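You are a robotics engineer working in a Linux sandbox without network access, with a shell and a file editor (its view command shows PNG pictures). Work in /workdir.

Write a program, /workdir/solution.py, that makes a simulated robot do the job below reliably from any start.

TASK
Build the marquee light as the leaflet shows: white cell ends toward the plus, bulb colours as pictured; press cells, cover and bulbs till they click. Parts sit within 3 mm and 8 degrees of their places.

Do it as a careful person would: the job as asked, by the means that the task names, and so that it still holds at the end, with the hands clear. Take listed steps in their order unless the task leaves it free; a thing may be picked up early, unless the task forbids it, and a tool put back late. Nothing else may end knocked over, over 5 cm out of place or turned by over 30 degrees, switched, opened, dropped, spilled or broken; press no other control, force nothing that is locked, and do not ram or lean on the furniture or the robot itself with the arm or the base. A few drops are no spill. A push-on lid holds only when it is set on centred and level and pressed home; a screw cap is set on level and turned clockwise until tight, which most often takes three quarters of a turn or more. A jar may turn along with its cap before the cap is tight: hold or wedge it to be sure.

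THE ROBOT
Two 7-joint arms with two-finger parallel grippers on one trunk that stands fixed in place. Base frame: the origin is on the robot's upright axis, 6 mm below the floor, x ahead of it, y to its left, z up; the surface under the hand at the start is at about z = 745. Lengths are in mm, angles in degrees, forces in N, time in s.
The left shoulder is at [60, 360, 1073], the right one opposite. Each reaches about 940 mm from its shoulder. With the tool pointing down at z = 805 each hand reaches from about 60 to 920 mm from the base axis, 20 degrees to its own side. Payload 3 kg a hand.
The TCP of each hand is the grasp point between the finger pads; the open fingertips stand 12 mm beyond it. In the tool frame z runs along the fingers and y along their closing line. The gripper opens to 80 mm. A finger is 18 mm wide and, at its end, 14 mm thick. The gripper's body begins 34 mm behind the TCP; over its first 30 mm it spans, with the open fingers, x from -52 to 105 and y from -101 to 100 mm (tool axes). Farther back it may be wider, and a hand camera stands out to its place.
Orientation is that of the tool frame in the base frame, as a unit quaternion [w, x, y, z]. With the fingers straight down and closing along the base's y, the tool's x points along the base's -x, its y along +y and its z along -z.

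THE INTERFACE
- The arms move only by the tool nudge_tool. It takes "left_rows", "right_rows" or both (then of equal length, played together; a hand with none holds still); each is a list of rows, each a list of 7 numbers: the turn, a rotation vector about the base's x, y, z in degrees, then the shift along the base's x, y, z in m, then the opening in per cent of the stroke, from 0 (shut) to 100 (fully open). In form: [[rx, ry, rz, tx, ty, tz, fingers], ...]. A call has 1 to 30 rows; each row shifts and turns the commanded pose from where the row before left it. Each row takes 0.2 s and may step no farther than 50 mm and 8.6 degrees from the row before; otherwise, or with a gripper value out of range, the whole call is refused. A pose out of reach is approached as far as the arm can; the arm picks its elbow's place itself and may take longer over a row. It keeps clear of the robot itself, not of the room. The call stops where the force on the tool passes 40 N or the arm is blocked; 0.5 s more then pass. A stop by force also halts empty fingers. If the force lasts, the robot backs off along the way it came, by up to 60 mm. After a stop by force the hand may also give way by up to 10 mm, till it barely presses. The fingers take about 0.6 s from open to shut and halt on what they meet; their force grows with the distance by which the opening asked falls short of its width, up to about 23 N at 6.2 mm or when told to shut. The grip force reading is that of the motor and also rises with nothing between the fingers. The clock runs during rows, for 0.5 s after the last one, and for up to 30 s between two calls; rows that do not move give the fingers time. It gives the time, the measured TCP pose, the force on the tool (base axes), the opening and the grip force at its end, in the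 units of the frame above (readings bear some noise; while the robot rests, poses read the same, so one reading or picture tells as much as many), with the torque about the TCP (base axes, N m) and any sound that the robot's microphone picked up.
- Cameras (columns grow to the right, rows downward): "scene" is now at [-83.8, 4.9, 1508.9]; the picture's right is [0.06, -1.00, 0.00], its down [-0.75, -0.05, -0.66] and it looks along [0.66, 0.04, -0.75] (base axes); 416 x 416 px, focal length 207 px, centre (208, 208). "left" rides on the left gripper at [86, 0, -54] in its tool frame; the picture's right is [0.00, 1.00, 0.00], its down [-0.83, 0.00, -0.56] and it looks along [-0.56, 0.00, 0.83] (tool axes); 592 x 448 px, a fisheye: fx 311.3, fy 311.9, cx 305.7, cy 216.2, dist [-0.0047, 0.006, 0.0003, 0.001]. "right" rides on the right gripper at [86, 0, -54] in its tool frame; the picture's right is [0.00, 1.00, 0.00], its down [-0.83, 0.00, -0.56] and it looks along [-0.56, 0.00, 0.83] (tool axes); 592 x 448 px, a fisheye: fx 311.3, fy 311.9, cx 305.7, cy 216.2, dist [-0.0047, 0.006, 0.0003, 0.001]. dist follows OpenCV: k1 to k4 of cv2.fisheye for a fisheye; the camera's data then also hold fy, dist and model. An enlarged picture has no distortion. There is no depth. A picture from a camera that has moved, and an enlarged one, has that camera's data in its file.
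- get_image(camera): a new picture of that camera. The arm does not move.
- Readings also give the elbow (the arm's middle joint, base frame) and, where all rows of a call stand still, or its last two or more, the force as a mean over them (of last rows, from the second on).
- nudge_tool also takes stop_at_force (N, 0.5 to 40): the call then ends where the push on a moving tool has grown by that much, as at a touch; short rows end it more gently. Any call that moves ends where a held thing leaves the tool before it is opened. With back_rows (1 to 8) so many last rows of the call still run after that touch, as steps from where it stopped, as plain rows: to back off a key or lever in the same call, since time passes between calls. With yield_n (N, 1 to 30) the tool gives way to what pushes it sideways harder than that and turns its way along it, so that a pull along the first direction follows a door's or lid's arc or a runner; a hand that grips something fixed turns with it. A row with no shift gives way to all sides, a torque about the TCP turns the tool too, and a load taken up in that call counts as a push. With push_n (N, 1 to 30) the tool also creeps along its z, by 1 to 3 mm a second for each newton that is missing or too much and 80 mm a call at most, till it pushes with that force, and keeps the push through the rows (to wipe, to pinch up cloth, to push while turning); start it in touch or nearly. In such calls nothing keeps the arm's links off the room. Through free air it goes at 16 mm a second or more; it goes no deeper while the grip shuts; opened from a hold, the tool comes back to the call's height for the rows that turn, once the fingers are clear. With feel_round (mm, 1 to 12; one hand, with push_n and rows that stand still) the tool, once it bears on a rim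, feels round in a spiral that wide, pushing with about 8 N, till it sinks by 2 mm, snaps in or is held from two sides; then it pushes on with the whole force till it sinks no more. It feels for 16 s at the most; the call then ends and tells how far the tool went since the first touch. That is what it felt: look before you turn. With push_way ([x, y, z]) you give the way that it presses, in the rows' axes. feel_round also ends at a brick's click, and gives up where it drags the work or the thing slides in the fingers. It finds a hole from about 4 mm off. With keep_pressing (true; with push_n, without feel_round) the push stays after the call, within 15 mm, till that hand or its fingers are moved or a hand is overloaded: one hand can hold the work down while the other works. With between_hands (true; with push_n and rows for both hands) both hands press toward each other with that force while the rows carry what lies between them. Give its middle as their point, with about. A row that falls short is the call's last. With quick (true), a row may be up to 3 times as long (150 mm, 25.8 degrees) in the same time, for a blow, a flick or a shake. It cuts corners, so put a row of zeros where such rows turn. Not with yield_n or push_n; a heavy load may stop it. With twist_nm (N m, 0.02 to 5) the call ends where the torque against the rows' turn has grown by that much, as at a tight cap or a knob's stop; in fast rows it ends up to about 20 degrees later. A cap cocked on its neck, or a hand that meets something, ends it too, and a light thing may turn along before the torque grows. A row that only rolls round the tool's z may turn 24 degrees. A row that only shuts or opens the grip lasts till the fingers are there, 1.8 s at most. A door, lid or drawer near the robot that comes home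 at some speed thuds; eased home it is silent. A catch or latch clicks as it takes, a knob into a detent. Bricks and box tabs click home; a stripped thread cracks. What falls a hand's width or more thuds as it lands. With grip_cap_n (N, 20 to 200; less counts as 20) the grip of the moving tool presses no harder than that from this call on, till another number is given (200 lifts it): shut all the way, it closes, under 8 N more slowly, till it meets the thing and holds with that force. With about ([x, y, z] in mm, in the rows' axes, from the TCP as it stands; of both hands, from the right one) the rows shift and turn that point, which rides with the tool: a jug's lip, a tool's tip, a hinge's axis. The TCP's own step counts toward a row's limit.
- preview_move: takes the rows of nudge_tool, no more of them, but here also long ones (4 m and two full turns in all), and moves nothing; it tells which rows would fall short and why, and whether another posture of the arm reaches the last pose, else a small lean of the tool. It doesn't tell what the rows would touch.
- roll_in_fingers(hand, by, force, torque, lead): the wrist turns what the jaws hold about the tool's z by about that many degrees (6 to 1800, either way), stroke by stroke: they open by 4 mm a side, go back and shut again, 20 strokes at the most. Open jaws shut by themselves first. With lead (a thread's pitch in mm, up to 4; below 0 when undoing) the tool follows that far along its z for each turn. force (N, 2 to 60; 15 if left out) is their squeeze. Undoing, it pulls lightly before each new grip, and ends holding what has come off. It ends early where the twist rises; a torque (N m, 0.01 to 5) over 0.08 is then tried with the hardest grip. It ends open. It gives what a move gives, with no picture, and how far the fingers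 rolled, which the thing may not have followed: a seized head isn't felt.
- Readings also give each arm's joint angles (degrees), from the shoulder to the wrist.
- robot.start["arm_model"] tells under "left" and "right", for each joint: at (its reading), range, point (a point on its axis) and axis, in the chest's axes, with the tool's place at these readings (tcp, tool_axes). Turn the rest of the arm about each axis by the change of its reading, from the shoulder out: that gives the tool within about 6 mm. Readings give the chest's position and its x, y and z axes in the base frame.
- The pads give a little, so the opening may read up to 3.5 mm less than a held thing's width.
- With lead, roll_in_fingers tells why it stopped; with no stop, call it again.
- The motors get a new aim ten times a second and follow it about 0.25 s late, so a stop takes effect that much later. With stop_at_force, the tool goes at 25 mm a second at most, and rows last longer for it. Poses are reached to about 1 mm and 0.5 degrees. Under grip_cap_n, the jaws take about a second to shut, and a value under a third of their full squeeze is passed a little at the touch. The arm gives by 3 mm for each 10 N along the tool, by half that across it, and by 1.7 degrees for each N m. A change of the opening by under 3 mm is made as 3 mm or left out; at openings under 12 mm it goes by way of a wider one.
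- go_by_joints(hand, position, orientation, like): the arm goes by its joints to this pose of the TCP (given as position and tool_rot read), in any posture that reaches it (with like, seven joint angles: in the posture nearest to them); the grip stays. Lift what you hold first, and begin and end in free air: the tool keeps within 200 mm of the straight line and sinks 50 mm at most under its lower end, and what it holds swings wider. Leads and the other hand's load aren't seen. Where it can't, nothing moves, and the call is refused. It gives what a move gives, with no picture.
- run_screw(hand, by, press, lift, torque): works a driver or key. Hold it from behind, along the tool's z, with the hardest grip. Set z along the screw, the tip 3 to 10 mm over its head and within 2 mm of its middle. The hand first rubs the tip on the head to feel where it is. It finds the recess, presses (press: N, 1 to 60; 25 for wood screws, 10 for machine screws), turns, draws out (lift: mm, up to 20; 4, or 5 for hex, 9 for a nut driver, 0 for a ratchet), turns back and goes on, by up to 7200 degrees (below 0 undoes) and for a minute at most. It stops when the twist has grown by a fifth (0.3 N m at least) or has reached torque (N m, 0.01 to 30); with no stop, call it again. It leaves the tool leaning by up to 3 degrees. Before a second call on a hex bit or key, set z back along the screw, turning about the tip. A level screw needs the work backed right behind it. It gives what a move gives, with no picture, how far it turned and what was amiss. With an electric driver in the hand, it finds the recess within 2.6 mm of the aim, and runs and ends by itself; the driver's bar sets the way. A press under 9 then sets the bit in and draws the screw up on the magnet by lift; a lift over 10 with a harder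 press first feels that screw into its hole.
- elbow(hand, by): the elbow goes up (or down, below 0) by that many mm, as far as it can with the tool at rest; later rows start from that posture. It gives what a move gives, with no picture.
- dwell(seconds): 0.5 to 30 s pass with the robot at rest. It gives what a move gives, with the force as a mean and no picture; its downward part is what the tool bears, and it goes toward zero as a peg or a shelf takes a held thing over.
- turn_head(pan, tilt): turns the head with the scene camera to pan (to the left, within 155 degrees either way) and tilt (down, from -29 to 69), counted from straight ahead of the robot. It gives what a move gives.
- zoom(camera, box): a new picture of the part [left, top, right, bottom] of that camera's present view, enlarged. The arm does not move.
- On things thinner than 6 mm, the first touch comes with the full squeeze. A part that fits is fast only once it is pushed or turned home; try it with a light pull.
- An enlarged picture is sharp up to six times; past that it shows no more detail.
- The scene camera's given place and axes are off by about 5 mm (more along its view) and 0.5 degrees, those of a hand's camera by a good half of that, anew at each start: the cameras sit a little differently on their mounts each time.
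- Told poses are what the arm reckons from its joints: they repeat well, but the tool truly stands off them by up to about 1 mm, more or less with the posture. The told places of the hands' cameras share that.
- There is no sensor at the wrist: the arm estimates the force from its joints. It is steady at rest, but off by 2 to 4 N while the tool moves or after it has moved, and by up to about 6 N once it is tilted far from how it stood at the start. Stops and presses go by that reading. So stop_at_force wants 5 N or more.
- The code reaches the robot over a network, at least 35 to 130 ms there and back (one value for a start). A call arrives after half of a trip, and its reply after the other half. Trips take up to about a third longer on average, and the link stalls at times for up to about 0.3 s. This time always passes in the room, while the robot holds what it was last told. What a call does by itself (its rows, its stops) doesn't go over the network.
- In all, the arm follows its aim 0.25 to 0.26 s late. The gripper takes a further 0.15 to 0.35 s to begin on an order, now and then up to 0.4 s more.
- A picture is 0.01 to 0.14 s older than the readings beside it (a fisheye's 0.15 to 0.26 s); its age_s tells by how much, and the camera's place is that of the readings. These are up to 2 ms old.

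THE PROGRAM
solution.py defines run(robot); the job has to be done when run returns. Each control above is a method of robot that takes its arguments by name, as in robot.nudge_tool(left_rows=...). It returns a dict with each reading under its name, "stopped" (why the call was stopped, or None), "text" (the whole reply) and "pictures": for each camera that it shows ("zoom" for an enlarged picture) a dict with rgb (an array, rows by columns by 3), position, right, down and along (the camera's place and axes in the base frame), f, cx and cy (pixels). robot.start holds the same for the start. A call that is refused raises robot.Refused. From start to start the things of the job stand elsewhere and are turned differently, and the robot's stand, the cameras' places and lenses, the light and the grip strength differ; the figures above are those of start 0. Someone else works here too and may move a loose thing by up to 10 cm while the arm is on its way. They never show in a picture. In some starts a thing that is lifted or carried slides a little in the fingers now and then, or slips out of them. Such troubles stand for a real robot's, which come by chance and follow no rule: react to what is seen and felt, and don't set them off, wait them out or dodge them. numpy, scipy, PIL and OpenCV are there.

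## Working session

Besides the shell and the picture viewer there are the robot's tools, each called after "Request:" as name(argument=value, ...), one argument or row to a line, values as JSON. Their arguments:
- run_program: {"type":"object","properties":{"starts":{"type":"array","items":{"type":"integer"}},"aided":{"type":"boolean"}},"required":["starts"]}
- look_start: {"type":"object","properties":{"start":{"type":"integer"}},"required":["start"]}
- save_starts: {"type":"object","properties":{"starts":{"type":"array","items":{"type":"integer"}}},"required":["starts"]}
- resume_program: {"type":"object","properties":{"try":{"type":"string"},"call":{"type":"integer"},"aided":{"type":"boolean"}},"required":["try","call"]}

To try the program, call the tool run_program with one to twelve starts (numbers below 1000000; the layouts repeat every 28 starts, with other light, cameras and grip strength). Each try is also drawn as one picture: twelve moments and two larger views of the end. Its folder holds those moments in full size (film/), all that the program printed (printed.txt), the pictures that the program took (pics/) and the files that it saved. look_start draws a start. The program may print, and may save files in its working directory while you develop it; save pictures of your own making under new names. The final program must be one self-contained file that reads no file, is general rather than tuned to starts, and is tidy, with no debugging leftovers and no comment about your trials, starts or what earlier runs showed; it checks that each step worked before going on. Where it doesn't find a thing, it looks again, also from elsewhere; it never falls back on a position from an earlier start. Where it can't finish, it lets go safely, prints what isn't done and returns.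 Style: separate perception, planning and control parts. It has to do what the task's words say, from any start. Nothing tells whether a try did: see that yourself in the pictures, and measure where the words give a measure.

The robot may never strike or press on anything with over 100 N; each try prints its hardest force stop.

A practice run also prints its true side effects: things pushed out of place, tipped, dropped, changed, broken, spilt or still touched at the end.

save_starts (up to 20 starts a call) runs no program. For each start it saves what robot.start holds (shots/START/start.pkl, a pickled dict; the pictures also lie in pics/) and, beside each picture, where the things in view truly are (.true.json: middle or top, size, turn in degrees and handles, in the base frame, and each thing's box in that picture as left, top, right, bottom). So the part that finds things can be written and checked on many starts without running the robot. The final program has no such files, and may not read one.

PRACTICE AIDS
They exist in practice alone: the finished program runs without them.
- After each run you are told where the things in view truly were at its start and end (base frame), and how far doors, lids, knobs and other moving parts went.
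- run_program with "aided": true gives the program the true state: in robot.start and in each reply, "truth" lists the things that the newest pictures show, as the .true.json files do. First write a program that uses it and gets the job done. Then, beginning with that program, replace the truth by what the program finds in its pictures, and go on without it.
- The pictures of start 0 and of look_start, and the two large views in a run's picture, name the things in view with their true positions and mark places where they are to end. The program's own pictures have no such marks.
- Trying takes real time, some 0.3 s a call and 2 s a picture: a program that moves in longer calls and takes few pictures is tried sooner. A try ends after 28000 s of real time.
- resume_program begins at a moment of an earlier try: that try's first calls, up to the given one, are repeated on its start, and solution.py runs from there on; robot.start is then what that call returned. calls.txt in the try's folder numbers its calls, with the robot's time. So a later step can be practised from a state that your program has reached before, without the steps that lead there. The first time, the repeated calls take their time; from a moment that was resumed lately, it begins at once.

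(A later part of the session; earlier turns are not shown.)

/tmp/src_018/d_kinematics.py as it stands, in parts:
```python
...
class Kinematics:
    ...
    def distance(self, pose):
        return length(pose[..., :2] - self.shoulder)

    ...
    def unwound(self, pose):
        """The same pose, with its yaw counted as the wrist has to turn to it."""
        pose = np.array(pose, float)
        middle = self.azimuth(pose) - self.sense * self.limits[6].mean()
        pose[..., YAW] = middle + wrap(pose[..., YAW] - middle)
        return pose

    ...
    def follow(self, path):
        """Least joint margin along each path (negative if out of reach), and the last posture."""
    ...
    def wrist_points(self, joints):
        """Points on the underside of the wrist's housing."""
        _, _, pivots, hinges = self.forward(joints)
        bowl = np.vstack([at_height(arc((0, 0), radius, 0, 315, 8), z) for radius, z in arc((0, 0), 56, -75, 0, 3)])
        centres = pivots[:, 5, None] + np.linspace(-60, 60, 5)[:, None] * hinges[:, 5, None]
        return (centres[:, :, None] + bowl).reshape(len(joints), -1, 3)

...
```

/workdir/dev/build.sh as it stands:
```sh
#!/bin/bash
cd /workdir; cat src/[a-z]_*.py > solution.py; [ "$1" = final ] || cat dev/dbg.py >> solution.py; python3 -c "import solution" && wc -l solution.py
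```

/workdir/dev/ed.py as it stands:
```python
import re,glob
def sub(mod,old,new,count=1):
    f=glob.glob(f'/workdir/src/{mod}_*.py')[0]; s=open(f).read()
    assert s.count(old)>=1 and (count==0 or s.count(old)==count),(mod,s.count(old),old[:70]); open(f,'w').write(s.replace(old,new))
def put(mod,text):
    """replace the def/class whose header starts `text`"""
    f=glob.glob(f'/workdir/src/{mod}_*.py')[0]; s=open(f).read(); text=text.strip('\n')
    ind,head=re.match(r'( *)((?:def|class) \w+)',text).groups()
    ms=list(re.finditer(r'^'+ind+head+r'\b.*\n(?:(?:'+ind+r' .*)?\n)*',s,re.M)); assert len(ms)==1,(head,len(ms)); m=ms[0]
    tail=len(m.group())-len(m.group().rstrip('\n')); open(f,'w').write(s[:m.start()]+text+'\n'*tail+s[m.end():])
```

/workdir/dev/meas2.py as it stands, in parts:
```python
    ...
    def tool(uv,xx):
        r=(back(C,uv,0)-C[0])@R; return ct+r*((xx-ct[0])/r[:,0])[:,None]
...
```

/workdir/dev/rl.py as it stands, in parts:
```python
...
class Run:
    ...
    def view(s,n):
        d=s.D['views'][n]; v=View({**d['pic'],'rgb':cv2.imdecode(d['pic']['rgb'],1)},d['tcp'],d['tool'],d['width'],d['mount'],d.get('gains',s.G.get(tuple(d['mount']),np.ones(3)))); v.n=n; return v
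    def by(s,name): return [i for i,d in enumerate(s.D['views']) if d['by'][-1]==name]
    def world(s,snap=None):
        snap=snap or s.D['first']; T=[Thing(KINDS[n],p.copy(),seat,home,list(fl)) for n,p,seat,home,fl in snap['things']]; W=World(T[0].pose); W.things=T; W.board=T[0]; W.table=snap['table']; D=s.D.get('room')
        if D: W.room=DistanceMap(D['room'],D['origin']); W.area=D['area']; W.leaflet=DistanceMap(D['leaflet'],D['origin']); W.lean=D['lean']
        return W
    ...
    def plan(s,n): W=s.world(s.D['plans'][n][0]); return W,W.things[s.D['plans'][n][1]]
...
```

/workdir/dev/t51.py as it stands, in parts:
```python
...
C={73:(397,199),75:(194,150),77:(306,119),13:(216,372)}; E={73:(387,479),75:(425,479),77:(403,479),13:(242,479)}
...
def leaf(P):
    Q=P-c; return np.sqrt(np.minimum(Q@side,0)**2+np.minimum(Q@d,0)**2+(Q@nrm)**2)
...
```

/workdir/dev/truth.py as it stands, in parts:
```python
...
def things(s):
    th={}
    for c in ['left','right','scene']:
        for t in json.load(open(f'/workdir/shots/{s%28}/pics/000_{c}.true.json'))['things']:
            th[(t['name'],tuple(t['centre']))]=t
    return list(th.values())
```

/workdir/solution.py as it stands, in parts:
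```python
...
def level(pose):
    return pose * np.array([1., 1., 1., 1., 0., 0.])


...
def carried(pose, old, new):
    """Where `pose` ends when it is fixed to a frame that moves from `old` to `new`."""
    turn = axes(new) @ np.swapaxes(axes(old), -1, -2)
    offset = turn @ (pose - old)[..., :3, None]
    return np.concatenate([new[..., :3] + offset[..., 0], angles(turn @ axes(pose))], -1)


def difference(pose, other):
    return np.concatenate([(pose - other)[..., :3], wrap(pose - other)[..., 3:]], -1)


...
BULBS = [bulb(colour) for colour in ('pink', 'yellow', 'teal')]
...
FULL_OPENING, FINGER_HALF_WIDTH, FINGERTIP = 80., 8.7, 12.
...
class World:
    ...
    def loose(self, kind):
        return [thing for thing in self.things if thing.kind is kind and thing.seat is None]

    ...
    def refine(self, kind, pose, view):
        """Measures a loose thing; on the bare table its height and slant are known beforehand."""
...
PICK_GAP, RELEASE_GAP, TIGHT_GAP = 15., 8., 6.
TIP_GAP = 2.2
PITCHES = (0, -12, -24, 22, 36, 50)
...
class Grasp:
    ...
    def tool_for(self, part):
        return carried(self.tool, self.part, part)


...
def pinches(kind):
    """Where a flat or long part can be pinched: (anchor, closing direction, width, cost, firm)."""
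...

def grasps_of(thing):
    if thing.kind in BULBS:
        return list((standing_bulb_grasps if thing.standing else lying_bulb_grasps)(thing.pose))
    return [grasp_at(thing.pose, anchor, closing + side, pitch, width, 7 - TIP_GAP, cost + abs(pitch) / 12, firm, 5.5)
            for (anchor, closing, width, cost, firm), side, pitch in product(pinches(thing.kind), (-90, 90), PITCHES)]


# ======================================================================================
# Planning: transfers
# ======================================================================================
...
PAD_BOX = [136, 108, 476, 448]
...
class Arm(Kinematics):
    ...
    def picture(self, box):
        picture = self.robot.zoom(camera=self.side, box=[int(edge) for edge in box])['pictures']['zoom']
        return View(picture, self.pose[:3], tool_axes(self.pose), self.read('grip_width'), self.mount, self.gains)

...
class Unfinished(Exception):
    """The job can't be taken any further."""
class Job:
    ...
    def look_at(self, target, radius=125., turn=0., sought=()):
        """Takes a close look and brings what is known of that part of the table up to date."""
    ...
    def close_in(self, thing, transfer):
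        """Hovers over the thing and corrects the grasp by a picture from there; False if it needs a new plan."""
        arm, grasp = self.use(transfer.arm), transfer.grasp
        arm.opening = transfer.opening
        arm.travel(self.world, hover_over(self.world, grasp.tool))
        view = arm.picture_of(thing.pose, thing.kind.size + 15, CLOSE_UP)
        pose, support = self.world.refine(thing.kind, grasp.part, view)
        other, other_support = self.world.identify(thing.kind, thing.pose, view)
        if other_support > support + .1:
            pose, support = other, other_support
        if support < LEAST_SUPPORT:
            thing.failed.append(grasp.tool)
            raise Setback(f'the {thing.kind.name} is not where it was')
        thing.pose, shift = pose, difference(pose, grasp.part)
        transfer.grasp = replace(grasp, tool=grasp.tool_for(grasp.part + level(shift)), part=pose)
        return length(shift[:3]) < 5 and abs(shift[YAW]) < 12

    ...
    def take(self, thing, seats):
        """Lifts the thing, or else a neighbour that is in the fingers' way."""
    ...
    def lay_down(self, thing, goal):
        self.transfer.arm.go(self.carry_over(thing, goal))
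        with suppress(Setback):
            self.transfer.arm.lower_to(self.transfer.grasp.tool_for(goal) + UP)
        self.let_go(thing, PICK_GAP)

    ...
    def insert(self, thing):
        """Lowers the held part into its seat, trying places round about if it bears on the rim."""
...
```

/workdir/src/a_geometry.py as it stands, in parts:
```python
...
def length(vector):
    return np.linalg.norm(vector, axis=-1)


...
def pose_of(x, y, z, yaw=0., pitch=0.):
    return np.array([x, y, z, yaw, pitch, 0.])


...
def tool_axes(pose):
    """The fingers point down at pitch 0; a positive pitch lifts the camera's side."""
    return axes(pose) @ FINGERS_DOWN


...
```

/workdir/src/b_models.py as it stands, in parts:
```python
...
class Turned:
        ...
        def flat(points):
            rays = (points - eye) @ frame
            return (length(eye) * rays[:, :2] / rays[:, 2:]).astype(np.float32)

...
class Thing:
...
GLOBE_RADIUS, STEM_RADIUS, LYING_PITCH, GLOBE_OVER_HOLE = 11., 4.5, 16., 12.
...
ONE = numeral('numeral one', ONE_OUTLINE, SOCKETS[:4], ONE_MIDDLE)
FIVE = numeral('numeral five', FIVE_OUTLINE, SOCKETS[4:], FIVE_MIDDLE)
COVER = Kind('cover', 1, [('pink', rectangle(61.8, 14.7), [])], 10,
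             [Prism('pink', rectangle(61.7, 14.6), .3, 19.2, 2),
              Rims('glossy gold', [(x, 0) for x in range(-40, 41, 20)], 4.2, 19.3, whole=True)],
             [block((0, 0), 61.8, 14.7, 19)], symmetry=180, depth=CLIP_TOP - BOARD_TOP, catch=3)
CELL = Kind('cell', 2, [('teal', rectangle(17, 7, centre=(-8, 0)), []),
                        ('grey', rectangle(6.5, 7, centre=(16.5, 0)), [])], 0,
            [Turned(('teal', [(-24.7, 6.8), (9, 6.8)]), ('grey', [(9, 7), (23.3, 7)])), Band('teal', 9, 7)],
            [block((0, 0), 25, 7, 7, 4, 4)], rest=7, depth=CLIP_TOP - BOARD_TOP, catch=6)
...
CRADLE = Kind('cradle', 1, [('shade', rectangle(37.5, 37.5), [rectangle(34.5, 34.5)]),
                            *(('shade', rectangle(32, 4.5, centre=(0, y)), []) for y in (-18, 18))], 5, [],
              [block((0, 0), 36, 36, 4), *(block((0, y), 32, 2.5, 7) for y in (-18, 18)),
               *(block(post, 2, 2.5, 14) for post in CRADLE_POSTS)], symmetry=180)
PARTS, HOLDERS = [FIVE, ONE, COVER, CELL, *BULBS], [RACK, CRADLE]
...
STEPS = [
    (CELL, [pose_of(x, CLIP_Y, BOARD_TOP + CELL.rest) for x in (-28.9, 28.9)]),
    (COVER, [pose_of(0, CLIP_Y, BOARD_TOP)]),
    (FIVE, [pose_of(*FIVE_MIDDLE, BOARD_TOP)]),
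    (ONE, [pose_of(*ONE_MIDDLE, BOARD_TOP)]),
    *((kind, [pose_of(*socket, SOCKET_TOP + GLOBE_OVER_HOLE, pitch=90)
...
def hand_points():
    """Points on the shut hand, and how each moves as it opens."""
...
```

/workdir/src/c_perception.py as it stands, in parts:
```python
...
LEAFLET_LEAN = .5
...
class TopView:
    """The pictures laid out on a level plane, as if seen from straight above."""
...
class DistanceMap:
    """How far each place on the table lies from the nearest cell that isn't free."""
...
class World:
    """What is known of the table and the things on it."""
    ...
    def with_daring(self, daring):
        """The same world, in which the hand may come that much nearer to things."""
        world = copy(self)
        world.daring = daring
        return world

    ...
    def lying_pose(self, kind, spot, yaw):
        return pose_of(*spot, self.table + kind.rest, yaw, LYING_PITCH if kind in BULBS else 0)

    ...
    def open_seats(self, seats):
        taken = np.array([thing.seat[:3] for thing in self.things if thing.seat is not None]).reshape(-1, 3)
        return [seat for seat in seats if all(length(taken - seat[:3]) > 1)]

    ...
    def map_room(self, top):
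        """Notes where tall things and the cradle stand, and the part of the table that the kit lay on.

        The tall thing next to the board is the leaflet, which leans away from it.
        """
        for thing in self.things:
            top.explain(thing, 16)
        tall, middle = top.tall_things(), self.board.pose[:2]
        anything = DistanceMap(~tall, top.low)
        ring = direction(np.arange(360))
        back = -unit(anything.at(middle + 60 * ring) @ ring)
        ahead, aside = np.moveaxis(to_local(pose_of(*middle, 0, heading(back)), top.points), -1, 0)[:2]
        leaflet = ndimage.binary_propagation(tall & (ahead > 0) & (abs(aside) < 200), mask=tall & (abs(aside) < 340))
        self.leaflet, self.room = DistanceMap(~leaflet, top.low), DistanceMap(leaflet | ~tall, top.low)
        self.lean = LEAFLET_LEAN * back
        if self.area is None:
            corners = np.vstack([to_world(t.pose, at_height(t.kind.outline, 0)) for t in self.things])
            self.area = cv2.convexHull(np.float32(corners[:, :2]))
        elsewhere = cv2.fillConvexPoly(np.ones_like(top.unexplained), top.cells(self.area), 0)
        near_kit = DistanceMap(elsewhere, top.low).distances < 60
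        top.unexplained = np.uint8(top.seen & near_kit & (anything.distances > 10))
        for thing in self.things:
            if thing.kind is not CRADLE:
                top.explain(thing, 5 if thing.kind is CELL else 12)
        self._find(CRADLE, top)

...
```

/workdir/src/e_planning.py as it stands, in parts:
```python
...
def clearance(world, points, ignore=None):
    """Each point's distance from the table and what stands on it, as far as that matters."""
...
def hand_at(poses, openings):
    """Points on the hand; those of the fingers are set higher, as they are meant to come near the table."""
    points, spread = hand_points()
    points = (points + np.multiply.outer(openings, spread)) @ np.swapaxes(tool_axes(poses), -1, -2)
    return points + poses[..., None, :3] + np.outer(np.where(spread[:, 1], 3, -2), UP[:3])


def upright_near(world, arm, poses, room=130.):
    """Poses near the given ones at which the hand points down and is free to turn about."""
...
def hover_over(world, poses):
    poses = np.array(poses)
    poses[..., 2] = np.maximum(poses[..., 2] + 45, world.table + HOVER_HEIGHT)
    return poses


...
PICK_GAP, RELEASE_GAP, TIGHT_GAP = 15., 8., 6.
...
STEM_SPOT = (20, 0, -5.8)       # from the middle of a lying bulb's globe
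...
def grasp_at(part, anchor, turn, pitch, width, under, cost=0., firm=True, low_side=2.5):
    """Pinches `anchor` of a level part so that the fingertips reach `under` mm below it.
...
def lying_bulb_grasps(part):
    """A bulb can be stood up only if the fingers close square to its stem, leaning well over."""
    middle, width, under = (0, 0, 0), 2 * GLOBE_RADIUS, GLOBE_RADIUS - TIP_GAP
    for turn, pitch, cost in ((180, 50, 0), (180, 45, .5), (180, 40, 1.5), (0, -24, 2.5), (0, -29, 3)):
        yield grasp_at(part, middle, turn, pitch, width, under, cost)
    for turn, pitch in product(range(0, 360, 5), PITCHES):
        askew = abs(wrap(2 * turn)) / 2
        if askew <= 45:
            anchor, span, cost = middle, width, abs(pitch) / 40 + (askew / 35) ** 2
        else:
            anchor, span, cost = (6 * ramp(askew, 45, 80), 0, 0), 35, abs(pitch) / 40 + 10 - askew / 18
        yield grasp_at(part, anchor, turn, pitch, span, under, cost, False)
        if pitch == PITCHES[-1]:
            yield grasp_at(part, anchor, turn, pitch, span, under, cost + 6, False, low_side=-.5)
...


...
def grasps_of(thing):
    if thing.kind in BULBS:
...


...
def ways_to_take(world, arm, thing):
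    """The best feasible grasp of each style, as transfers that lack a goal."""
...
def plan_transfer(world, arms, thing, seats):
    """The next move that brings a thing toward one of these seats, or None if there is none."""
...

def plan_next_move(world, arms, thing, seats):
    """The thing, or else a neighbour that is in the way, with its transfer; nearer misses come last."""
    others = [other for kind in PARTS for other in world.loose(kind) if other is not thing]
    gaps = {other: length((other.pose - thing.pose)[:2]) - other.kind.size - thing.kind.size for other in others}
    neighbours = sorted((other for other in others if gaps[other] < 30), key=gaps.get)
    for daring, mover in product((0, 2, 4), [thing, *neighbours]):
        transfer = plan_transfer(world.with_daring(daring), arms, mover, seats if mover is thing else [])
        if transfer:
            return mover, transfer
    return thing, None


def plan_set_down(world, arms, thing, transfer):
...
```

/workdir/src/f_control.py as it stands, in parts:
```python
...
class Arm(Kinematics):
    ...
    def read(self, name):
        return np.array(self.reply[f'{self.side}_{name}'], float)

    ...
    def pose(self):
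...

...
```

```bash
cd /workdir/dev; cat >> t51.py <<'E'
E
python - <<'E'
s=open('/workdir/dev/t51.py').read().split('res=[]')[0]
s+='''
G=[grasp_at(th.pose,STEM_SPOT,t,p,9,3,0,False,5.5) for p in (50,55,60) for t in range(10,41,5)]; T=np.array([g.tool for g in G]); P=hand_at(T,np.array([g.width+TIGHT_GAP for g in G])); C=clearance(W,P,th)
U=arm.unwound(T); st,hv=upright_near(W,arm,U),hover_over(W,U); M,J=arm.follow([st,hv,U]); Wr=clearance(W,arm.wrist_points(J),th).min(1); Mid=clearance(W,hand_at((st+hv)/2,40.),th).min(1)
L=leaf((pts+15*spread)@np.swapaxes(tool_axes(T),1,2)+T[:,None,:3]).min(1)
for i in range(len(G)): print(G[i].style[3:5],arm.distance(U[i]).round(1),'C',C[i].min().round(1),hand_points()[0][C[i].argmin()],'true',L[i].round(1),'M',M[i].round(),'wr',Wr[i].round(),Mid[i].round(),J[i].round())
'''
open('/workdir/dev/t52.py','w').write(s)
E
python t52.py
```

```text
[878.54 408.6  748.53] 745.3951740695189 [0.44 0.27 0.85] 31.663339634494058 0.6106763924185336
(10, 50) 883.8 C -8.0 [-20.  -88.4 -37. ] true 0.3 M 11.0 wr 5.0 43.0 [  11.   88.  -30.   42.   -8.    9. -130.]
(15, 50) 884.0 C -8.0 [   0. -102.  -37.] true 0.1 M 10.0 wr 13.0 44.0 [  12.   89.  -32.   40.  -12.   14. -121.]
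(20, 50) 884.2 C -8.0 [  20. -102.  -37.] true 6.1 M 9.0 wr 47.0 43.0 [  12.   90.  -33.   36.  -15.   20. -114.]
(25, 50) 884.4 C -2.9 [ 20.  -74.8 -37. ] true 10.6 M -1.0 wr 53.0 43.0 [  10.   94.  -33.   26.  -16.   29. -110.]
(30, 50) 884.7 C 2.9 [-52. -15. -62.] true 15.2 M -1.0 wr 63.0 44.0 [   9.   96.  -34.   21.  -16.   36. -106.]
(35, 50) 885.0 C 6.4 [-52. -15. -48.] true 19.9 M -1.0 wr 64.0 44.0 [   8.  101.  -37.   12.  -13.   43. -104.]
(40, 50) 885.3 C 9.3 [-8.7  0.  12. ] true 24.7 M -1.0 wr 98.0 43.0 [ 12.  96. -36.  19. -13.  47. -99.]
(10, 55) 882.8 C -8.0 [-20.  -88.4 -37. ] true 0.1 M 8.0 wr -14.0 44.0 [  15.   91.  -40.   44.   -6.    4. -123.]
(15, 55) 883.0 C -8.0 [   0. -102.  -37.] true 1.9 M 8.0 wr -7.0 47.0 [  16.   91.  -42.   43.  -10.    9. -113.]
(20, 55) 883.2 C -6.0 [  20. -102.  -37.] true 9.0 M 8.0 wr -0.0 48.0 [  16.   91.  -42.   40.  -15.   15. -106.]
(25, 55) 883.5 C -2.4 [-52. -15. -76.] true 13.5 M 6.0 wr 8.0 49.0 [  14.   93.  -40.   34.  -18.   23. -101.]
(30, 55) 883.8 C -1.8 [-52. -15. -76.] true 18.1 M -1.0 wr 45.0 50.0 [ 14.  93. -40.  31. -19.  30. -98.]
(35, 55) 884.2 C -1.6 [-52. -15. -48.] true 22.9 M -1.0 wr 16.0 50.0 [  9. 101. -40.  12. -16.  42. -98.]
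(40, 55) 884.6 C -1.6 [-52. -15. -48.] true 27.7 M -1.0 wr 71.0 49.0 [ 15.  93. -39.  29. -18.  41. -92.]
(10, 60) 881.7 C -13.2 [-52. -15. -48.] true 0.3 M 4.0 wr -29.0 45.0 [  18.   95.  -52.   45.    0.   -0. -116.]
(15, 60) 882.0 C -13.2 [-52. -15. -48.] true 3.4 M 4.0 wr -19.0 48.0 [  20.   95.  -53.   45.   -7.    5. -105.]
(20, 60) 882.3 C -13.2 [-52. -15. -48.] true 10.5 M 5.0 wr -10.0 51.0 [ 19.  94. -52.  42. -14.  12. -97.]
(25, 60) 882.6 C -13.2 [-52. -15. -48.] true 15.3 M 5.0 wr -4.0 54.0 [ 18.  94. -49.  37. -19.  20. -93.]
(30, 60) 883.0 C -13.2 [-52. -15. -48.] true 20.6 M -1.0 wr -3.0 56.0 [ 13.  98. -46.  25. -21.  31. -92.]
(35, 60) 883.4 C -13.2 [-52. -15. -48.] true 25.5 M -1.0 wr 3.0 56.0 [ 12.  99. -43.  19. -22.  39. -90.]
(40, 60) 883.9 C -13.2 [-52. -15. -48.] true 30.4 M -1.0 wr 61.0 55.0 [ 25.  91. -52.  45. -13.  32. -86.]
```

```bash
cd /workdir/dev; python - <<'E'
from ed import *
sub('c','''        self.leaflet, self.room = DistanceMap(~leaflet, top.low), DistanceMap(leaflet | ~tall, top.low)
        self.lean = LEAFLET_LEAN * back
''','''        self.room = DistanceMap(leaflet | ~tall, top.low)
        for outward in (aside, -aside):     # it only seems to widen from its lower corners on
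            corner = np.where(leaflet, outward - ahead, -np.inf).argmax()
            leaflet &= (outward <= outward.flat[corner]) | (ahead > ahead.flat[corner] + 90)
        self.leaflet, self.lean = DistanceMap(~leaflet, top.low), LEAFLET_LEAN * back
''')
sub('e','''    for turn in range(-40, 41, 5):      # of a far bulb, only the stem may be within reach
        yield grasp_at(part, STEM_SPOT, turn, 50, 2 * STEM_RADIUS, 3, 14 + abs(turn) / 8, False, low_side=5.5)
''','''    for turn, pitch in product(range(-40, 41, 2), (50, 53)):    # of a far bulb, only the stem may be in reach
        yield grasp_at(part, STEM_SPOT, turn, pitch, 2 * STEM_RADIUS, 3, 14 + abs(turn) / 8, False, low_side=5.5)
''')
E
cat t42.py; cat > t53.py <<'E'
from rl import *
R=Run('025_start60'); W0=R.world(); vs=[R.view(i) for i in R.by('survey')[:8]]; D=R.D['room']; W0.area=None
top=TopView(vs,D['origin'],D['origin']+(870,1500),W0.table+11); W0.things=[t for t in W0.things if t.kind is not CRADLE]; W0.map_room(top)
for dz in (0,-4.4,5):
    W,th=R.plan(13); W.leaflet=W0.leaflet; W.table+=dz
    for t in W.things: t.pose[2]+=dz
    t0=time.time(); m,p=plan_next_move(W,R.arms,th,W.open_seats(STEPS[4][1])); print(dz,m.kind.name,p and (p.cost,p.grasp.style,p.grasp.tool.round(1),p.goal.round()),time.time()-t0)
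    if p: print(clearance(W,hand_at(p.grasp.tool,24.),th).min())
E
python t53.py
```

```text
from rl import *
ims=[]
for n in sys.argv[1:]:
    R=Run(n); I=R.by('survey')[:8]; V=[R.view(i) for i in I]; W=World(R.at(I[0]).board.pose); c=W.board.pose[:2]
    top=W.take_in(V,c-(420,750),c+(450,750),W.things); W.map_room(top); im=top.rgb.transpose(1,0,2)[::-1,::-1,::-1].copy()
    f=lambda m:(m.distances==0).T[::-1,::-1]
    im[f(W.room)]=im[f(W.room)]//2+np.uint8([0,0,120]); im[f(W.leaflet)]=im[f(W.leaflet)]//2+np.uint8([120,0,0]); print(n,heading(W.lean).round(),[k.name for k in PARTS+HOLDERS if len(W.loose(k))!=k.count],end='; ')
    ims.append(cv2.resize(im,None,fx=.4,fy=.4,interpolation=cv2.INTER_AREA))
out(ims,4,sys.argv[1:])
0 pink bulb (np.float64(35.5995648651709), (20, 0, -5.8, 24, 53, 5.5, False), array([943.8, 377.1, 761.8, 215. ,  53. ,   0. ]), array([459., 691., 756., 240.,  16.,   0.])) 3.355572462081909
-2.036039352416992
-4.4 pink bulb (np.float64(36.84433476013238), (20, 0, -5.8, 24, 53, 5.5, False), array([943.8, 377.1, 757.4, 215. ,  53. ,   0. ]), array([459., 691., 752., 240.,  16.,   0.])) 3.3688206672668457
-2.036039352416992
5 pink bulb (np.float64(29.673123814604892), (20, 0, -5.8, 24, 50, 5.5, False), array([944.3, 377.5, 767. , 215. ,  50. ,   0. ]), array([459., 691., 761., 240.,  16.,   0.])) 3.6843416690826416
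-4.129517078399658
```

```bash
cd /workdir/dev; cat > tmp_far.py <<'E'

def _far(self, kind, seats):
    thing = max((t for k in BULBS for t in self.world.loose(k)), key=lambda t: min(a.distance(t.pose) for a in self.arms))
    for _ in range(3):
        try:
            self.look_at(thing.pose, 125, 0, [thing])
            self.take(thing, STEPS[4 + BULBS.index(thing.kind)][1])
            print('width', self.busy.read('grip_width'), self.busy.read('joint angles')); self.busy.picture(PAD_BOX)
            self.lay_down(self.handled, self.transfer.goal)
            if self.handled is thing: break
        except Setback as s:
            print('Trying again', s, self.busy.pose, self.busy.read('joint angles')); self.busy.picture(PAD_BOX)
    self.look_at(thing.pose, 125, 0, [thing])
    raise Unfinished('test')
Job.fill = _far
E
./build.sh; cat tmp_far.py >> ../solution.py
```

```text
2056 solution.py
```

Request:
run_program(
  starts=[4,60,200],
  aided=true,
)

```text
start 4: the program ran to its end; ended at 114 s after 58 calls; force stops 0; side effects: none; picture: runs/027_start4/film.png
truly, at the start (base frame, mm): marquee board middle [568.0, 494.0, 756.0], turned -60.0 degrees; gold numeral one middle [584.0, 868.0, 747.0], turned -145.0 degrees; gold numeral five middle [347.0, 676.0, 747.0], turned -99.0 degrees; pink globe bulb middle [785.0, 420.0, 750.0], turned 146.0 degrees; yellow globe bulb middle [398.0, 454.0, 750.0], turned 79.0 degrees; teal globe bulb middle [499.0, 211.0, 750.0], turned -132.0 degrees; pink globe bulb middle [960.0, 382.0, 750.0], turned -168.0 degrees; yellow globe bulb middle [747.0, 511.0, 750.0], turned 95.0 degrees; teal globe bulb middle [678.0, 610.0, 750.0], turned -159.0 degrees; pink globe bulb middle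 [658.0, 175.0, 750.0], turned 29.0 degrees; yellow globe bulb middle [860.0, 331.0, 750.0], turned 33.0 degrees; teal globe bulb middle [850.0, 94.0, 750.0], turned -85.0 degrees; pink globe bulb middle [919.0, 222.0, 750.0], turned 44.0 degrees; yellow globe bulb middle [448.0, 384.0, 750.0], turned 83.0 degrees; teal globe bulb middle [656.0, 105.0, 750.0], turned -169.0 degrees; light cell middle [465.0, 265.0, 748.0], turned 122.0 degrees
truly, at the end (base frame, mm): marquee board middle [568.0, 494.0, 756.0], turned -60.0 degrees; gold numeral one middle [584.0, 868.0, 747.0], turned -145.0 degrees; gold numeral five middle [347.0, 676.0, 747.0], turned -99.0 degrees; pink globe bulb middle [785.0, 420.0, 750.0], turned 146.0 degrees; yellow globe bulb middle [398.0, 454.0, 750.0], turned 79.0 degrees; teal globe bulb middle [499.0, 211.0, 750.0], turned -132.0 degrees; pink globe bulb middle [960.0, 382.0, 750.0], turned -168.0 degrees; yellow globe bulb middle [747.0, 511.0, 750.0], turned 95.0 degrees; teal globe bulb middle [678.0, 610.0, 750.0], turned -159.0 degrees; pink globe bulb middle [658.0, 175.0, 750.0], turned 29.0 degrees; yellow globe bulb middle [860.0, 331.0, 750.0], turned 33.0 degrees; teal globe bulb middle [850.0, 94.0, 750.0], turned -85.0 degrees; pink globe bulb middle [919.0, 222.0, 750.0], turned 44.0 degrees; yellow globe bulb middle [448.0, 384.0, 750.0], turned 83.0 degrees; teal globe bulb middle [656.0, 105.0, 750.0], turned -169.0 degrees; light cell middle [465.0, 265.0, 748.0], turned 122.0 degrees

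start 60: the program ran to its end; ended at 142 s after 67 calls; force stops 0; side effects: none; picture: runs/027_start60/film.png
truly, at the start (base frame, mm): marquee board middle [568.0, 494.0, 760.0], turned -60.0 degrees; gold numeral one middle [584.0, 868.0, 751.0], turned -145.0 degrees; gold numeral five middle [346.0, 676.0, 751.0], turned -99.0 degrees; pink globe bulb middle [785.0, 420.0, 755.0], turned 146.0 degrees; yellow globe bulb middle [398.0, 454.0, 755.0], turned 79.0 degrees; teal globe bulb middle [499.0, 211.0, 755.0], turned -132.0 degrees; pink globe bulb middle [960.0, 383.0, 755.0], turned -168.0 degrees; yellow globe bulb middle [747.0, 512.0, 755.0], turned 95.0 degrees; teal globe bulb middle [678.0, 610.0, 755.0], turned -159.0 degrees; pink globe bulb middle [658.0, 175.0, 755.0], turned 29.0 degrees; yellow globe bulb middle [860.0, 332.0, 755.0], turned 33.0 degrees; teal globe bulb middle [850.0, 94.0, 755.0], turned -85.0 degrees; yellow globe bulb middle [448.0, 384.0, 755.0], turned 83.0 degrees; teal globe bulb middle [656.0, 105.0, 755.0], turned -169.0 degrees; light cell middle [465.0, 265.0, 752.0], turned 122.0 degrees; light cell middle [586.0, 96.0, 752.0], turned 87.0 degrees
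truly, at the end (base frame, mm): marquee board middle [568.0, 494.0, 760.0], turned -60.0 degrees; gold numeral one middle [584.0, 868.0, 751.0], turned -145.0 degrees; gold numeral five middle [346.0, 676.0, 751.0], turned -99.0 degrees; pink globe bulb middle [785.0, 420.0, 755.0], turned 146.0 degrees; yellow globe bulb middle [398.0, 454.0, 755.0], turned 79.0 degrees; teal globe bulb middle [499.0, 211.0, 755.0], turned -132.0 degrees; pink globe bulb middle [491.0, 711.0, 755.0], turned 101.0 degrees; yellow globe bulb middle [747.0, 512.0, 755.0], turned 95.0 degrees; teal globe bulb middle [678.0, 610.0, 755.0], turned -159.0 degrees; pink globe bulb middle [658.0, 175.0, 755.0], turned 29.0 degrees; yellow globe bulb middle [860.0, 332.0, 755.0], turned 33.0 degrees; teal globe bulb middle [850.0, 94.0, 755.0], turned -85.0 degrees; pink globe bulb middle [919.0, 222.0, 755.0], turned 44.0 degrees; yellow globe bulb middle [448.0, 384.0, 755.0], turned 83.0 degrees; teal globe bulb middle [656.0, 105.0, 755.0], turned -169.0 degrees; light cell middle [465.0, 265.0, 752.0], turned 122.0 degrees

start 200: the program ran to its end; ended at 137 s after 66 calls; force stops 0; side effects: none; picture: runs/027_start200/film.png
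truly, at the start (base frame, mm): marquee board middle [568.0, 494.0, 756.0], turned -60.0 degrees; gold numeral one middle [584.0, 868.0, 747.0], turned -145.0 degrees; gold numeral five middle [347.0, 676.0, 747.0], turned -99.0 degrees; pink globe bulb middle [785.0, 420.0, 750.0], turned 146.0 degrees; yellow globe bulb middle [398.0, 454.0, 750.0], turned 79.0 degrees; teal globe bulb middle [499.0, 211.0, 750.0], turned -132.0 degrees; pink globe bulb middle [960.0, 382.0, 750.0], turned -168.0 degrees; yellow globe bulb middle [747.0, 511.0, 750.0], turned 95.0 degrees; teal globe bulb middle [678.0, 610.0, 750.0], turned -159.0 degrees; pink globe bulb middle [658.0, 175.0, 750.0], turned 29.0 degrees; yellow globe bulb middle [860.0, 331.0, 750.0], turned 33.0 degrees; teal globe bulb middle [850.0, 94.0, 750.0], turned -85.0 degrees; pink globe bulb middle [919.0, 222.0, 750.0], turned 44.0 degrees; yellow globe bulb middle [448.0, 384.0, 750.0], turned 83.0 degrees; teal globe bulb middle [656.0, 105.0, 750.0], turned -169.0 degrees; light cell middle [465.0, 265.0, 748.0], turned 122.0 degrees
truly, at the end (base frame, mm): marquee board middle [568.0, 494.0, 756.0], turned -60.0 degrees; gold numeral one middle [584.0, 868.0, 747.0], turned -145.0 degrees; gold numeral five middle [347.0, 676.0, 747.0], turned -99.0 degrees; pink globe bulb middle [785.0, 420.0, 750.0], turned 146.0 degrees; yellow globe bulb middle [398.0, 454.0, 750.0], turned 79.0 degrees; teal globe bulb middle [499.0, 211.0, 750.0], turned -132.0 degrees; pink globe bulb middle [481.0, 705.0, 750.0], turned 180.0 degrees; yellow globe bulb middle [747.0, 511.0, 750.0], turned 95.0 degrees; teal globe bulb middle [678.0, 610.0, 750.0], turned -159.0 degrees; pink globe bulb middle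 [658.0, 175.0, 750.0], turned 29.0 degrees; yellow globe bulb middle [860.0, 331.0, 750.0], turned 33.0 degrees; teal globe bulb middle [850.0, 94.0, 750.0], turned -85.0 degrees; pink globe bulb middle [919.0, 222.0, 750.0], turned 44.0 degrees; yellow globe bulb middle [448.0, 384.0, 750.0], turned 83.0 degrees; teal globe bulb middle [656.0, 105.0, 750.0], turned -169.0 degrees; light cell middle [465.0, 265.0, 748.0], turned 122.0 degrees
```

```bash
cd /workdir; for s in 4 60 200; do echo == $s; grep -v '^CAL' runs/027_start$s/log.txt | cut -c1-190; done; cd dev; cat > t54.py <<'E'
from rl import *
R=Run('027_start4'); W,th=R.plan(0); arm=R.arms[0]
G=[g for g in grasps_of(th) if g.width==9 and 14<=g.style[3]<=34]; T=np.array([g.tool for g in G]); P=hand_at(T,np.array([g.width+TIGHT_GAP for g in G])); C=clearance(W,P,th)
U=arm.unwound(T); st,hv=upright_near(W,arm,U),hover_over(W,U); M,J=arm.follow([st,hv,U]); Wr=clearance(W,arm.wrist_points(J),th).min(1); Mid=clearance(W,hand_at((st+hv)/2,40.),th).min(1)
for i in range(len(G)): print(G[i].style[3:5],arm.distance(U[i]).round(1),'C',C[i].min().round(1),'M',M[i].round(),'wr',Wr[i].round(),J[i,3].round())
E
python t54.py
```

```text
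== 4
SURVEY 55.8 {}
    board v16 [-0.3 0.0 0.3 -0.0] 0.94 z738.8
PLAN 0 80.5 pink bulb [967.3 383.9 749.6 189.7 16.0 -0.0] None
PLAN 1 80.5 pink bulb [967.3 383.9 749.6 189.7 16.0 -0.0] None
PLAN 2 80.5 pink bulb [967.3 383.9 749.6 189.7 16.0 -0.0] None
Trying again there is no way to take the pink bulb [790.8 379.8 999.9   1.9 -27.0   0.2] [ -5.2  25.3   3.8 104.0  -4.4  23.9   3.3]
PLAN 3 89.0 pink bulb [967.3 384.1 749.6 189.2 16.0 -0.0] None
PLAN 4 89.0 pink bulb [967.3 384.1 749.6 189.2 16.0 -0.0] None
PLAN 5 89.0 pink bulb [967.3 384.1 749.6 189.2 16.0 -0.0] None
Trying again there is no way to take the pink bulb [790.8 379.2 999.8   1.8 -26.8   0.3] [ -4.9  25.3   3.6 103.9  -4.3  24.1   3.3]
PLAN 6 97.2 pink bulb [967.7 383.5 749.6 189.0 16.0 -0.0] None
PLAN 7 97.2 pink bulb [967.7 383.5 749.6 189.0 16.0 -0.0] None
PLAN 8 97.2 pink bulb [967.7 383.5 749.6 189.0 16.0 -0.0] None
Trying again there is no way to take the pink bulb [ 790.9  379.0 1000.5    1.9  -26.6    0.4] [ -4.7  25.3   3.4 103.7  -4.2  24.4   3.3]
Stopping: test
Not done: 2 x cell not fitted
Not done: 1 x cover not fitted
Not done: 1 x numeral five not fitted
Not done: 1 x numeral one not fitted
Not done: 4 x pink bulb not fitted
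Not done: 4 x yellow bulb not fitted
Not done: 4 x teal bulb not fitted
END sim 114 real 123 cpu 32
== 60
SURVEY 57.8 {}
    board v16 [0.1 -0.1 0.5 -0.0] 0.94 z745.7
PLAN 0 82.8 pink bulb [967.3 383.0 756.3 190.1 16.0 -0.0] None
PLAN 1 82.8 pink bulb [967.3 383.0 756.3 190.1 16.0 -0.0] None
PLAN 2 82.8 pink bulb [967.3 383.0 756.3 190.1 16.0 -0.0] left c=29.9 DARING 4 r=884 [20.0 0.0 -5.8 24.0 50.0 5.5 0.0] -> [475.6 725.5 761.9 144.0 50.0 0.0] table
    hover v18 [-1.3 0.6 0.1 1.9 0.0 0.0] 1.00
width 8.6 [  15.4   77.9  -30.8   49.6  -21.0   22.4 -108.7]
Stopping: test
Not done: 2 x cell not fitted
Not done: 1 x cover not fitted
Not done: 1 x numeral five not fitted
Not done: 1 x numeral one not fitted
Not done: 4 x pink bulb not fitted
Not done: 4 x yellow bulb not fitted
Not done: 4 x teal bulb not fitted
END sim 142 real 133 cpu 23
== 200
SURVEY 57.9 {}
    board v16 [-0.6 0.1 0.4 -0.0] 0.94 z739.5
PLAN 0 84.0 pink bulb [967.0 383.9 750.2 189.2 16.0 -0.0] None
PLAN 1 84.0 pink bulb [967.0 383.9 750.2 189.2 16.0 -0.0] None
PLAN 2 84.0 pink bulb [967.0 383.9 750.2 189.2 16.0 -0.0] left c=32.3 DARING 4 r=883 [20.0 0.0 -5.8 24.0 50.0 5.5 0.0] -> [479.6 683.6 755.8 -96.0 50.0 0.0] table
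    hover v18 [-0.7 0.2 0.1 2.5 0.0 -0.0] 1.00
width 8.4 [  14.4   78.0  -29.2   49.5  -24.6   21.7 -107.4]
Stopping: test
Not done: 2 x cell not fitted
Not done: 1 x cover not fitted
Not done: 1 x numeral five not fitted
Not done: 1 x numeral one not fitted
Not done: 4 x pink bulb not fitted
Not done: 4 x yellow bulb not fitted
Not done: 4 x teal bulb not fitted
END sim 137 real 129 cpu 23
(14, 50) 883.1 C -8.0 M 9.0 wr 8.0 40.0
(14, 53) 882.4 C -8.0 M 8.0 wr -5.0 41.0
(16, 50) 883.1 C -8.0 M 9.0 wr 11.0 39.0
(16, 53) 882.5 C -8.0 M 8.0 wr -2.0 41.0
(18, 50) 883.2 C -8.0 M 8.0 wr 15.0 37.0
(18, 53) 882.6 C -8.0 M 8.0 wr -0.0 39.0
(20, 50) 883.3 C -8.0 M 8.0 wr 45.0 35.0
(20, 53) 882.7 C -8.0 M 7.0 wr 4.0 38.0
(22, 50) 883.4 C -7.2 M 7.0 wr 48.0 33.0
(22, 53) 882.8 C -5.2 M 7.0 wr 8.0 36.0
(24, 50) 883.5 C -4.6 M -1.0 wr 50.0 29.0
(24, 53) 882.9 C -2.9 M 6.0 wr 11.0 33.0
(26, 50) 883.6 C -2.0 M -1.0 wr 53.0 26.0
(26, 53) 883.0 C -0.9 M -1.0 wr 14.0 29.0
(28, 50) 883.7 C 0.6 M -1.0 wr 61.0 31.0
(28, 53) 883.1 C -2.9 M -1.0 wr 43.0 26.0
(30, 50) 883.8 C 2.8 M -1.0 wr 58.0 19.0
(30, 53) 883.2 C -2.9 M -1.0 wr 51.0 31.0
(32, 50) 883.9 C 3.1 M -1.0 wr 66.0 21.0
(32, 53) 883.4 C -0.9 M -1.0 wr 51.0 20.0
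(34, 50) 884.0 C 4.6 M -1.0 wr 66.0 24.0
(34, 53) 883.5 C 2.1 M -1.0 wr 55.0 16.0
```

```bash
cd /workdir/dev; python - <<'E'
from ed import *
put('e','''
def plan_next_move(world, arms, thing, seats):
    """The thing, or else a neighbour that is in the way, with its transfer; nearer misses come last."""
    others = [other for kind in PARTS for other in world.loose(kind) if other is not thing]
    gaps = {other: length((other.pose - thing.pose)[:2]) - other.kind.size - thing.kind.size for other in others}
    by_fingers, by_hand = (sorted((t for t in others if gaps[t] < gap), key=gaps.get) for gap in (30, 90))
    for daring, mover in [*product((0, 2, 4), [thing, *by_fingers]), *product([2], by_hand)]:
        transfer = plan_transfer(world.with_daring(daring), arms, mover, seats if mover is thing else [])
        if transfer:
            return mover, transfer
    return thing, None
''')
E
cat > t55.py <<'E'
from rl import *
R=Run('027_start4'); W,th=R.plan(0); S=W.open_seats(STEPS[4][1])
for k in range(2):
    m,p=plan_next_move(W,R.arms,th,S); print(m.kind.name,m.pose.round(),p and (p.cost,p.grasp.style,p.goal.round()))
    if p: m.pose=p.goal
arm=R.arms[0]; table=740; reach={}
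for kind in (CELL,COVER,ONE,FIVE):
    row=[]
    for yaw in range(0,360,15):
        lo,hi=740,960
        while hi-lo>3:
            r=(lo+hi)/2; W0=World(pose_of(400,-400,table)); t=Thing(kind,W0.lying_pose(kind,arm.shoulder+[r,0],yaw)); W0.things.append(t)
            if ways_to_take(W0,arm,t): lo=r
            else: hi=r
        row.append(round(lo))
    print(kind.name,row); reach[kind.name]=np.array(row)
rs={}
for d in sorted(glob.glob('/workdir/runs/02[345]_*')):
    R=Run(d.split('/')[-1]); W=R.world()
    for t in W.things:
        if t.kind.name in reach: rs.setdefault(t.kind.name,[]).append(round(min(a.distance(t.pose) for a in R.arms)))
for n in rs: print(n,sorted(rs[n])[::-1][:6],'expected misses in 28:',sum((reach[n]<r).mean() for r in rs[n]).round(2))
E
python t55.py
```

```text
yellow bulb [855. 328. 750.  33.  16.  -0.] (np.float64(54.77106266587054), (0, 0, 0, 355, -12, 2.5, False), array([355., 586., 750., 280.,  16.,   0.]))
pink bulb [967. 384. 750. 190.  16.  -0.] (np.float64(35.32036092314273), (20, 0, -5.8, 24, 53, 5.5, False), array([490., 706., 750., 100.,  16.,   0.]))
cell [908, 908, 902, 883, 860, 888, 898, 898, 893, 876, 871, 891, 908, 908, 902, 883, 860, 888, 898, 898, 893, 876, 871, 891]
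cover [938, 936, 926, 900, 862, 819, 798, 819, 850, 874, 893, 905, 938, 936, 926, 900, 862, 819, 798, 819, 850, 874, 893, 905]
numeral one [798, 817, 841, 864, 879, 888, 919, 919, 910, 890, 855, 817, 798, 819, 862, 878, 896, 908, 941, 939, 929, 903, 862, 819]
numeral five [893, 893, 890, 883, 893, 896, 896, 896, 902, 908, 908, 908, 908, 908, 908, 908, 908, 903, 893, 893, 893, 893, 893, 893]
numeral five [823, 813, 803, 772, 734, 722] expected misses in 28: 0.0
numeral one [879, 800, 720, 697, 694, 692] expected misses in 28: 0.58
cover [876, 804, 735, 660, 578, 562] expected misses in 28: 0.58
cell [862, 819, 808, 806, 777, 772] expected misses in 28: 0.08
```

```bash
cd /workdir/dev; python - <<'E'
from ed import *
put('e','''
def grasps_of(thing):
    if thing.kind in BULBS:
        return list((standing_bulb_grasps if thing.standing else lying_bulb_grasps)(thing.pose))
    grasps = [grasp_at(thing.pose, anchor, closing + side, pitch, width, 7 - TIP_GAP, cost + abs(pitch) / 12, firm, 5.5)
              for (anchor, closing, width, cost, firm), side, pitch in product(pinches(thing.kind), (-90, 90), PITCHES)]
    angles = (-40, -20, 20, 40) if thing.kind in (COVER, ONE) and thing.seat is None else ()
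    return grasps + [askew_grasp(grasp, angle) for grasp, angle in product(grasps, angles)]
''')
sub('e','''def grasps_of(thing):
''','''def askew_grasp(grasp, angle):
    """For a bar that the hand can't get square to: it swings part way round as the fingers shut."""
    pivot, turn = level(grasp.tool), pose_of(0, 0, 0, angle)
    return Grasp(grasp.tool + turn, carried(grasp.part, pivot, pivot + .7 * turn), FULL_OPENING - PICK_GAP,
                 grasp.cost + 15 + abs(angle) / 4, False, (*grasp.style, angle))


def grasps_of(thing):
''')
sub('e','''    angles = (-40, -20, 20, 40) if thing.kind in (COVER, ONE) and thing.seat is None else ()
    return grasps + [askew_grasp(grasp, angle) for grasp, angle in product(grasps, angles)]''','''    turns = (-40, -20, 20, 40) if thing.kind in (COVER, ONE) and thing.seat is None else ()
    return grasps + [askew_grasp(grasp, turn) for grasp, turn in product(grasps, turns)]''')
sub('g','pose, support = self.world.refine(thing.kind, grasp.part, view)','pose, support = self.world.refine(thing.kind, thing.pose, view)')
sub('g','''        thing.pose, shift = pose, difference(pose, grasp.part)
        transfer.grasp = replace(grasp, tool=grasp.tool_for(grasp.part + level(shift)), part=pose)
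''','''        shift = difference(pose, thing.pose)
        transfer.grasp = replace(grasp, tool=carried(grasp.tool, thing.pose, thing.pose + level(shift)),
                                 part=carried(grasp.part, thing.pose, pose))
        thing.pose = pose
''')
E
sed -i '2,5d; s/^arm=R.arms\[0\]/R=Run("027_start4"); arm=R.arms[0]/' t55.py; python t55.py
cat > tmp_askew.py <<'E'

_g = grasps_of
def _askew(self, kind, seats):
    global grasps_of
    for kind, angle, pitch in ((COVER, 40, 50), (ONE, 40, 36), (COVER, -20, -24), (ONE, -40, -24)):
        thing = self.world.loose(kind)[0]
        grasps_of = lambda t: [g for g in _g(t) if t is not thing or (len(g.style) == 8 and abs(g.style[-1]) == abs(angle) and g.style[4] == pitch)]
        try:
            self.look_at(thing.pose, 150, 0, [thing])
            self.take(thing, [])
            print('width', self.busy.read('grip_width'))
            self.lay_down(self.handled, self.transfer.goal); p = thing.pose
            self.look_at(thing.pose, 150, 0, [thing]); print('ERR', difference(self.world.loose(kind)[0].pose, p))
        except Setback as s:
            print('Trying again', s)
    self.report = lambda: 0
    raise Unfinished('test')
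Job.fill = _askew
E
./build.sh; cat tmp_askew.py >> ../solution.py; python - <<'E'
import sys; sys.path.insert(0,'/workdir/dev')
from rl import *
for d in sorted(glob.glob('/workdir/runs/02[345]_*')):
    R=Run(d.split('/')[-1]); W=R.world(); print(d[-7:],[round(min(a.distance(t.pose) for a in R.arms)) for t in W.loose(COVER)+W.loose(ONE)],end=' ')
E
```

```text
cell [908, 908, 902, 883, 860, 888, 898, 898, 893, 876, 871, 891, 908, 908, 902, 883, 860, 888, 898, 898, 893, 876, 871, 891]
cover [938, 936, 931, 922, 912, 890, 867, 862, 883, 922, 931, 936, 938, 936, 931, 922, 912, 890, 867, 862, 883, 922, 931, 936]
numeral one [864, 859, 874, 910, 915, 919, 919, 919, 915, 910, 903, 886, 865, 862, 883, 926, 934, 939, 941, 939, 934, 926, 912, 890]
numeral five [893, 893, 890, 883, 893, 896, 896, 896, 902, 908, 908, 908, 908, 908, 908, 908, 908, 903, 893, 893, 893, 893, 893, 893]
numeral five [823, 813, 803, 772, 734, 722] expected misses in 28: 0.0
numeral one [879, 800, 720, 697, 694, 692] expected misses in 28: 0.21
cover [876, 804, 735, 660, 578, 562] expected misses in 28: 0.17
cell [862, 819, 808, 806, 777, 772] expected misses in 28: 0.08
2067 solution.py
start10 [459, 658] start11 [463, 572] _start3 [435, 694] start30 [457, 609] _start5 [562, 567] _start6 [578, 589] _start8 [504, 633] _start9 [494] start16 [493, 547] start17 [660, 565] start18 [524, 539] start19 [401, 645] start20 [457, 614] start21 [423, 634] start23 [394, 589] _start9 [430, 494] start56 [427, 580] start57 [475, 800] start58 [458, 611] start60 [735, 720] start63 [553, 629] start68 [524, 525] start69 [876, 692] start70 [441, 622] start71 [804, 544] start78 [512, 879] start80 [478, 697] start81 [476, 662] 
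```

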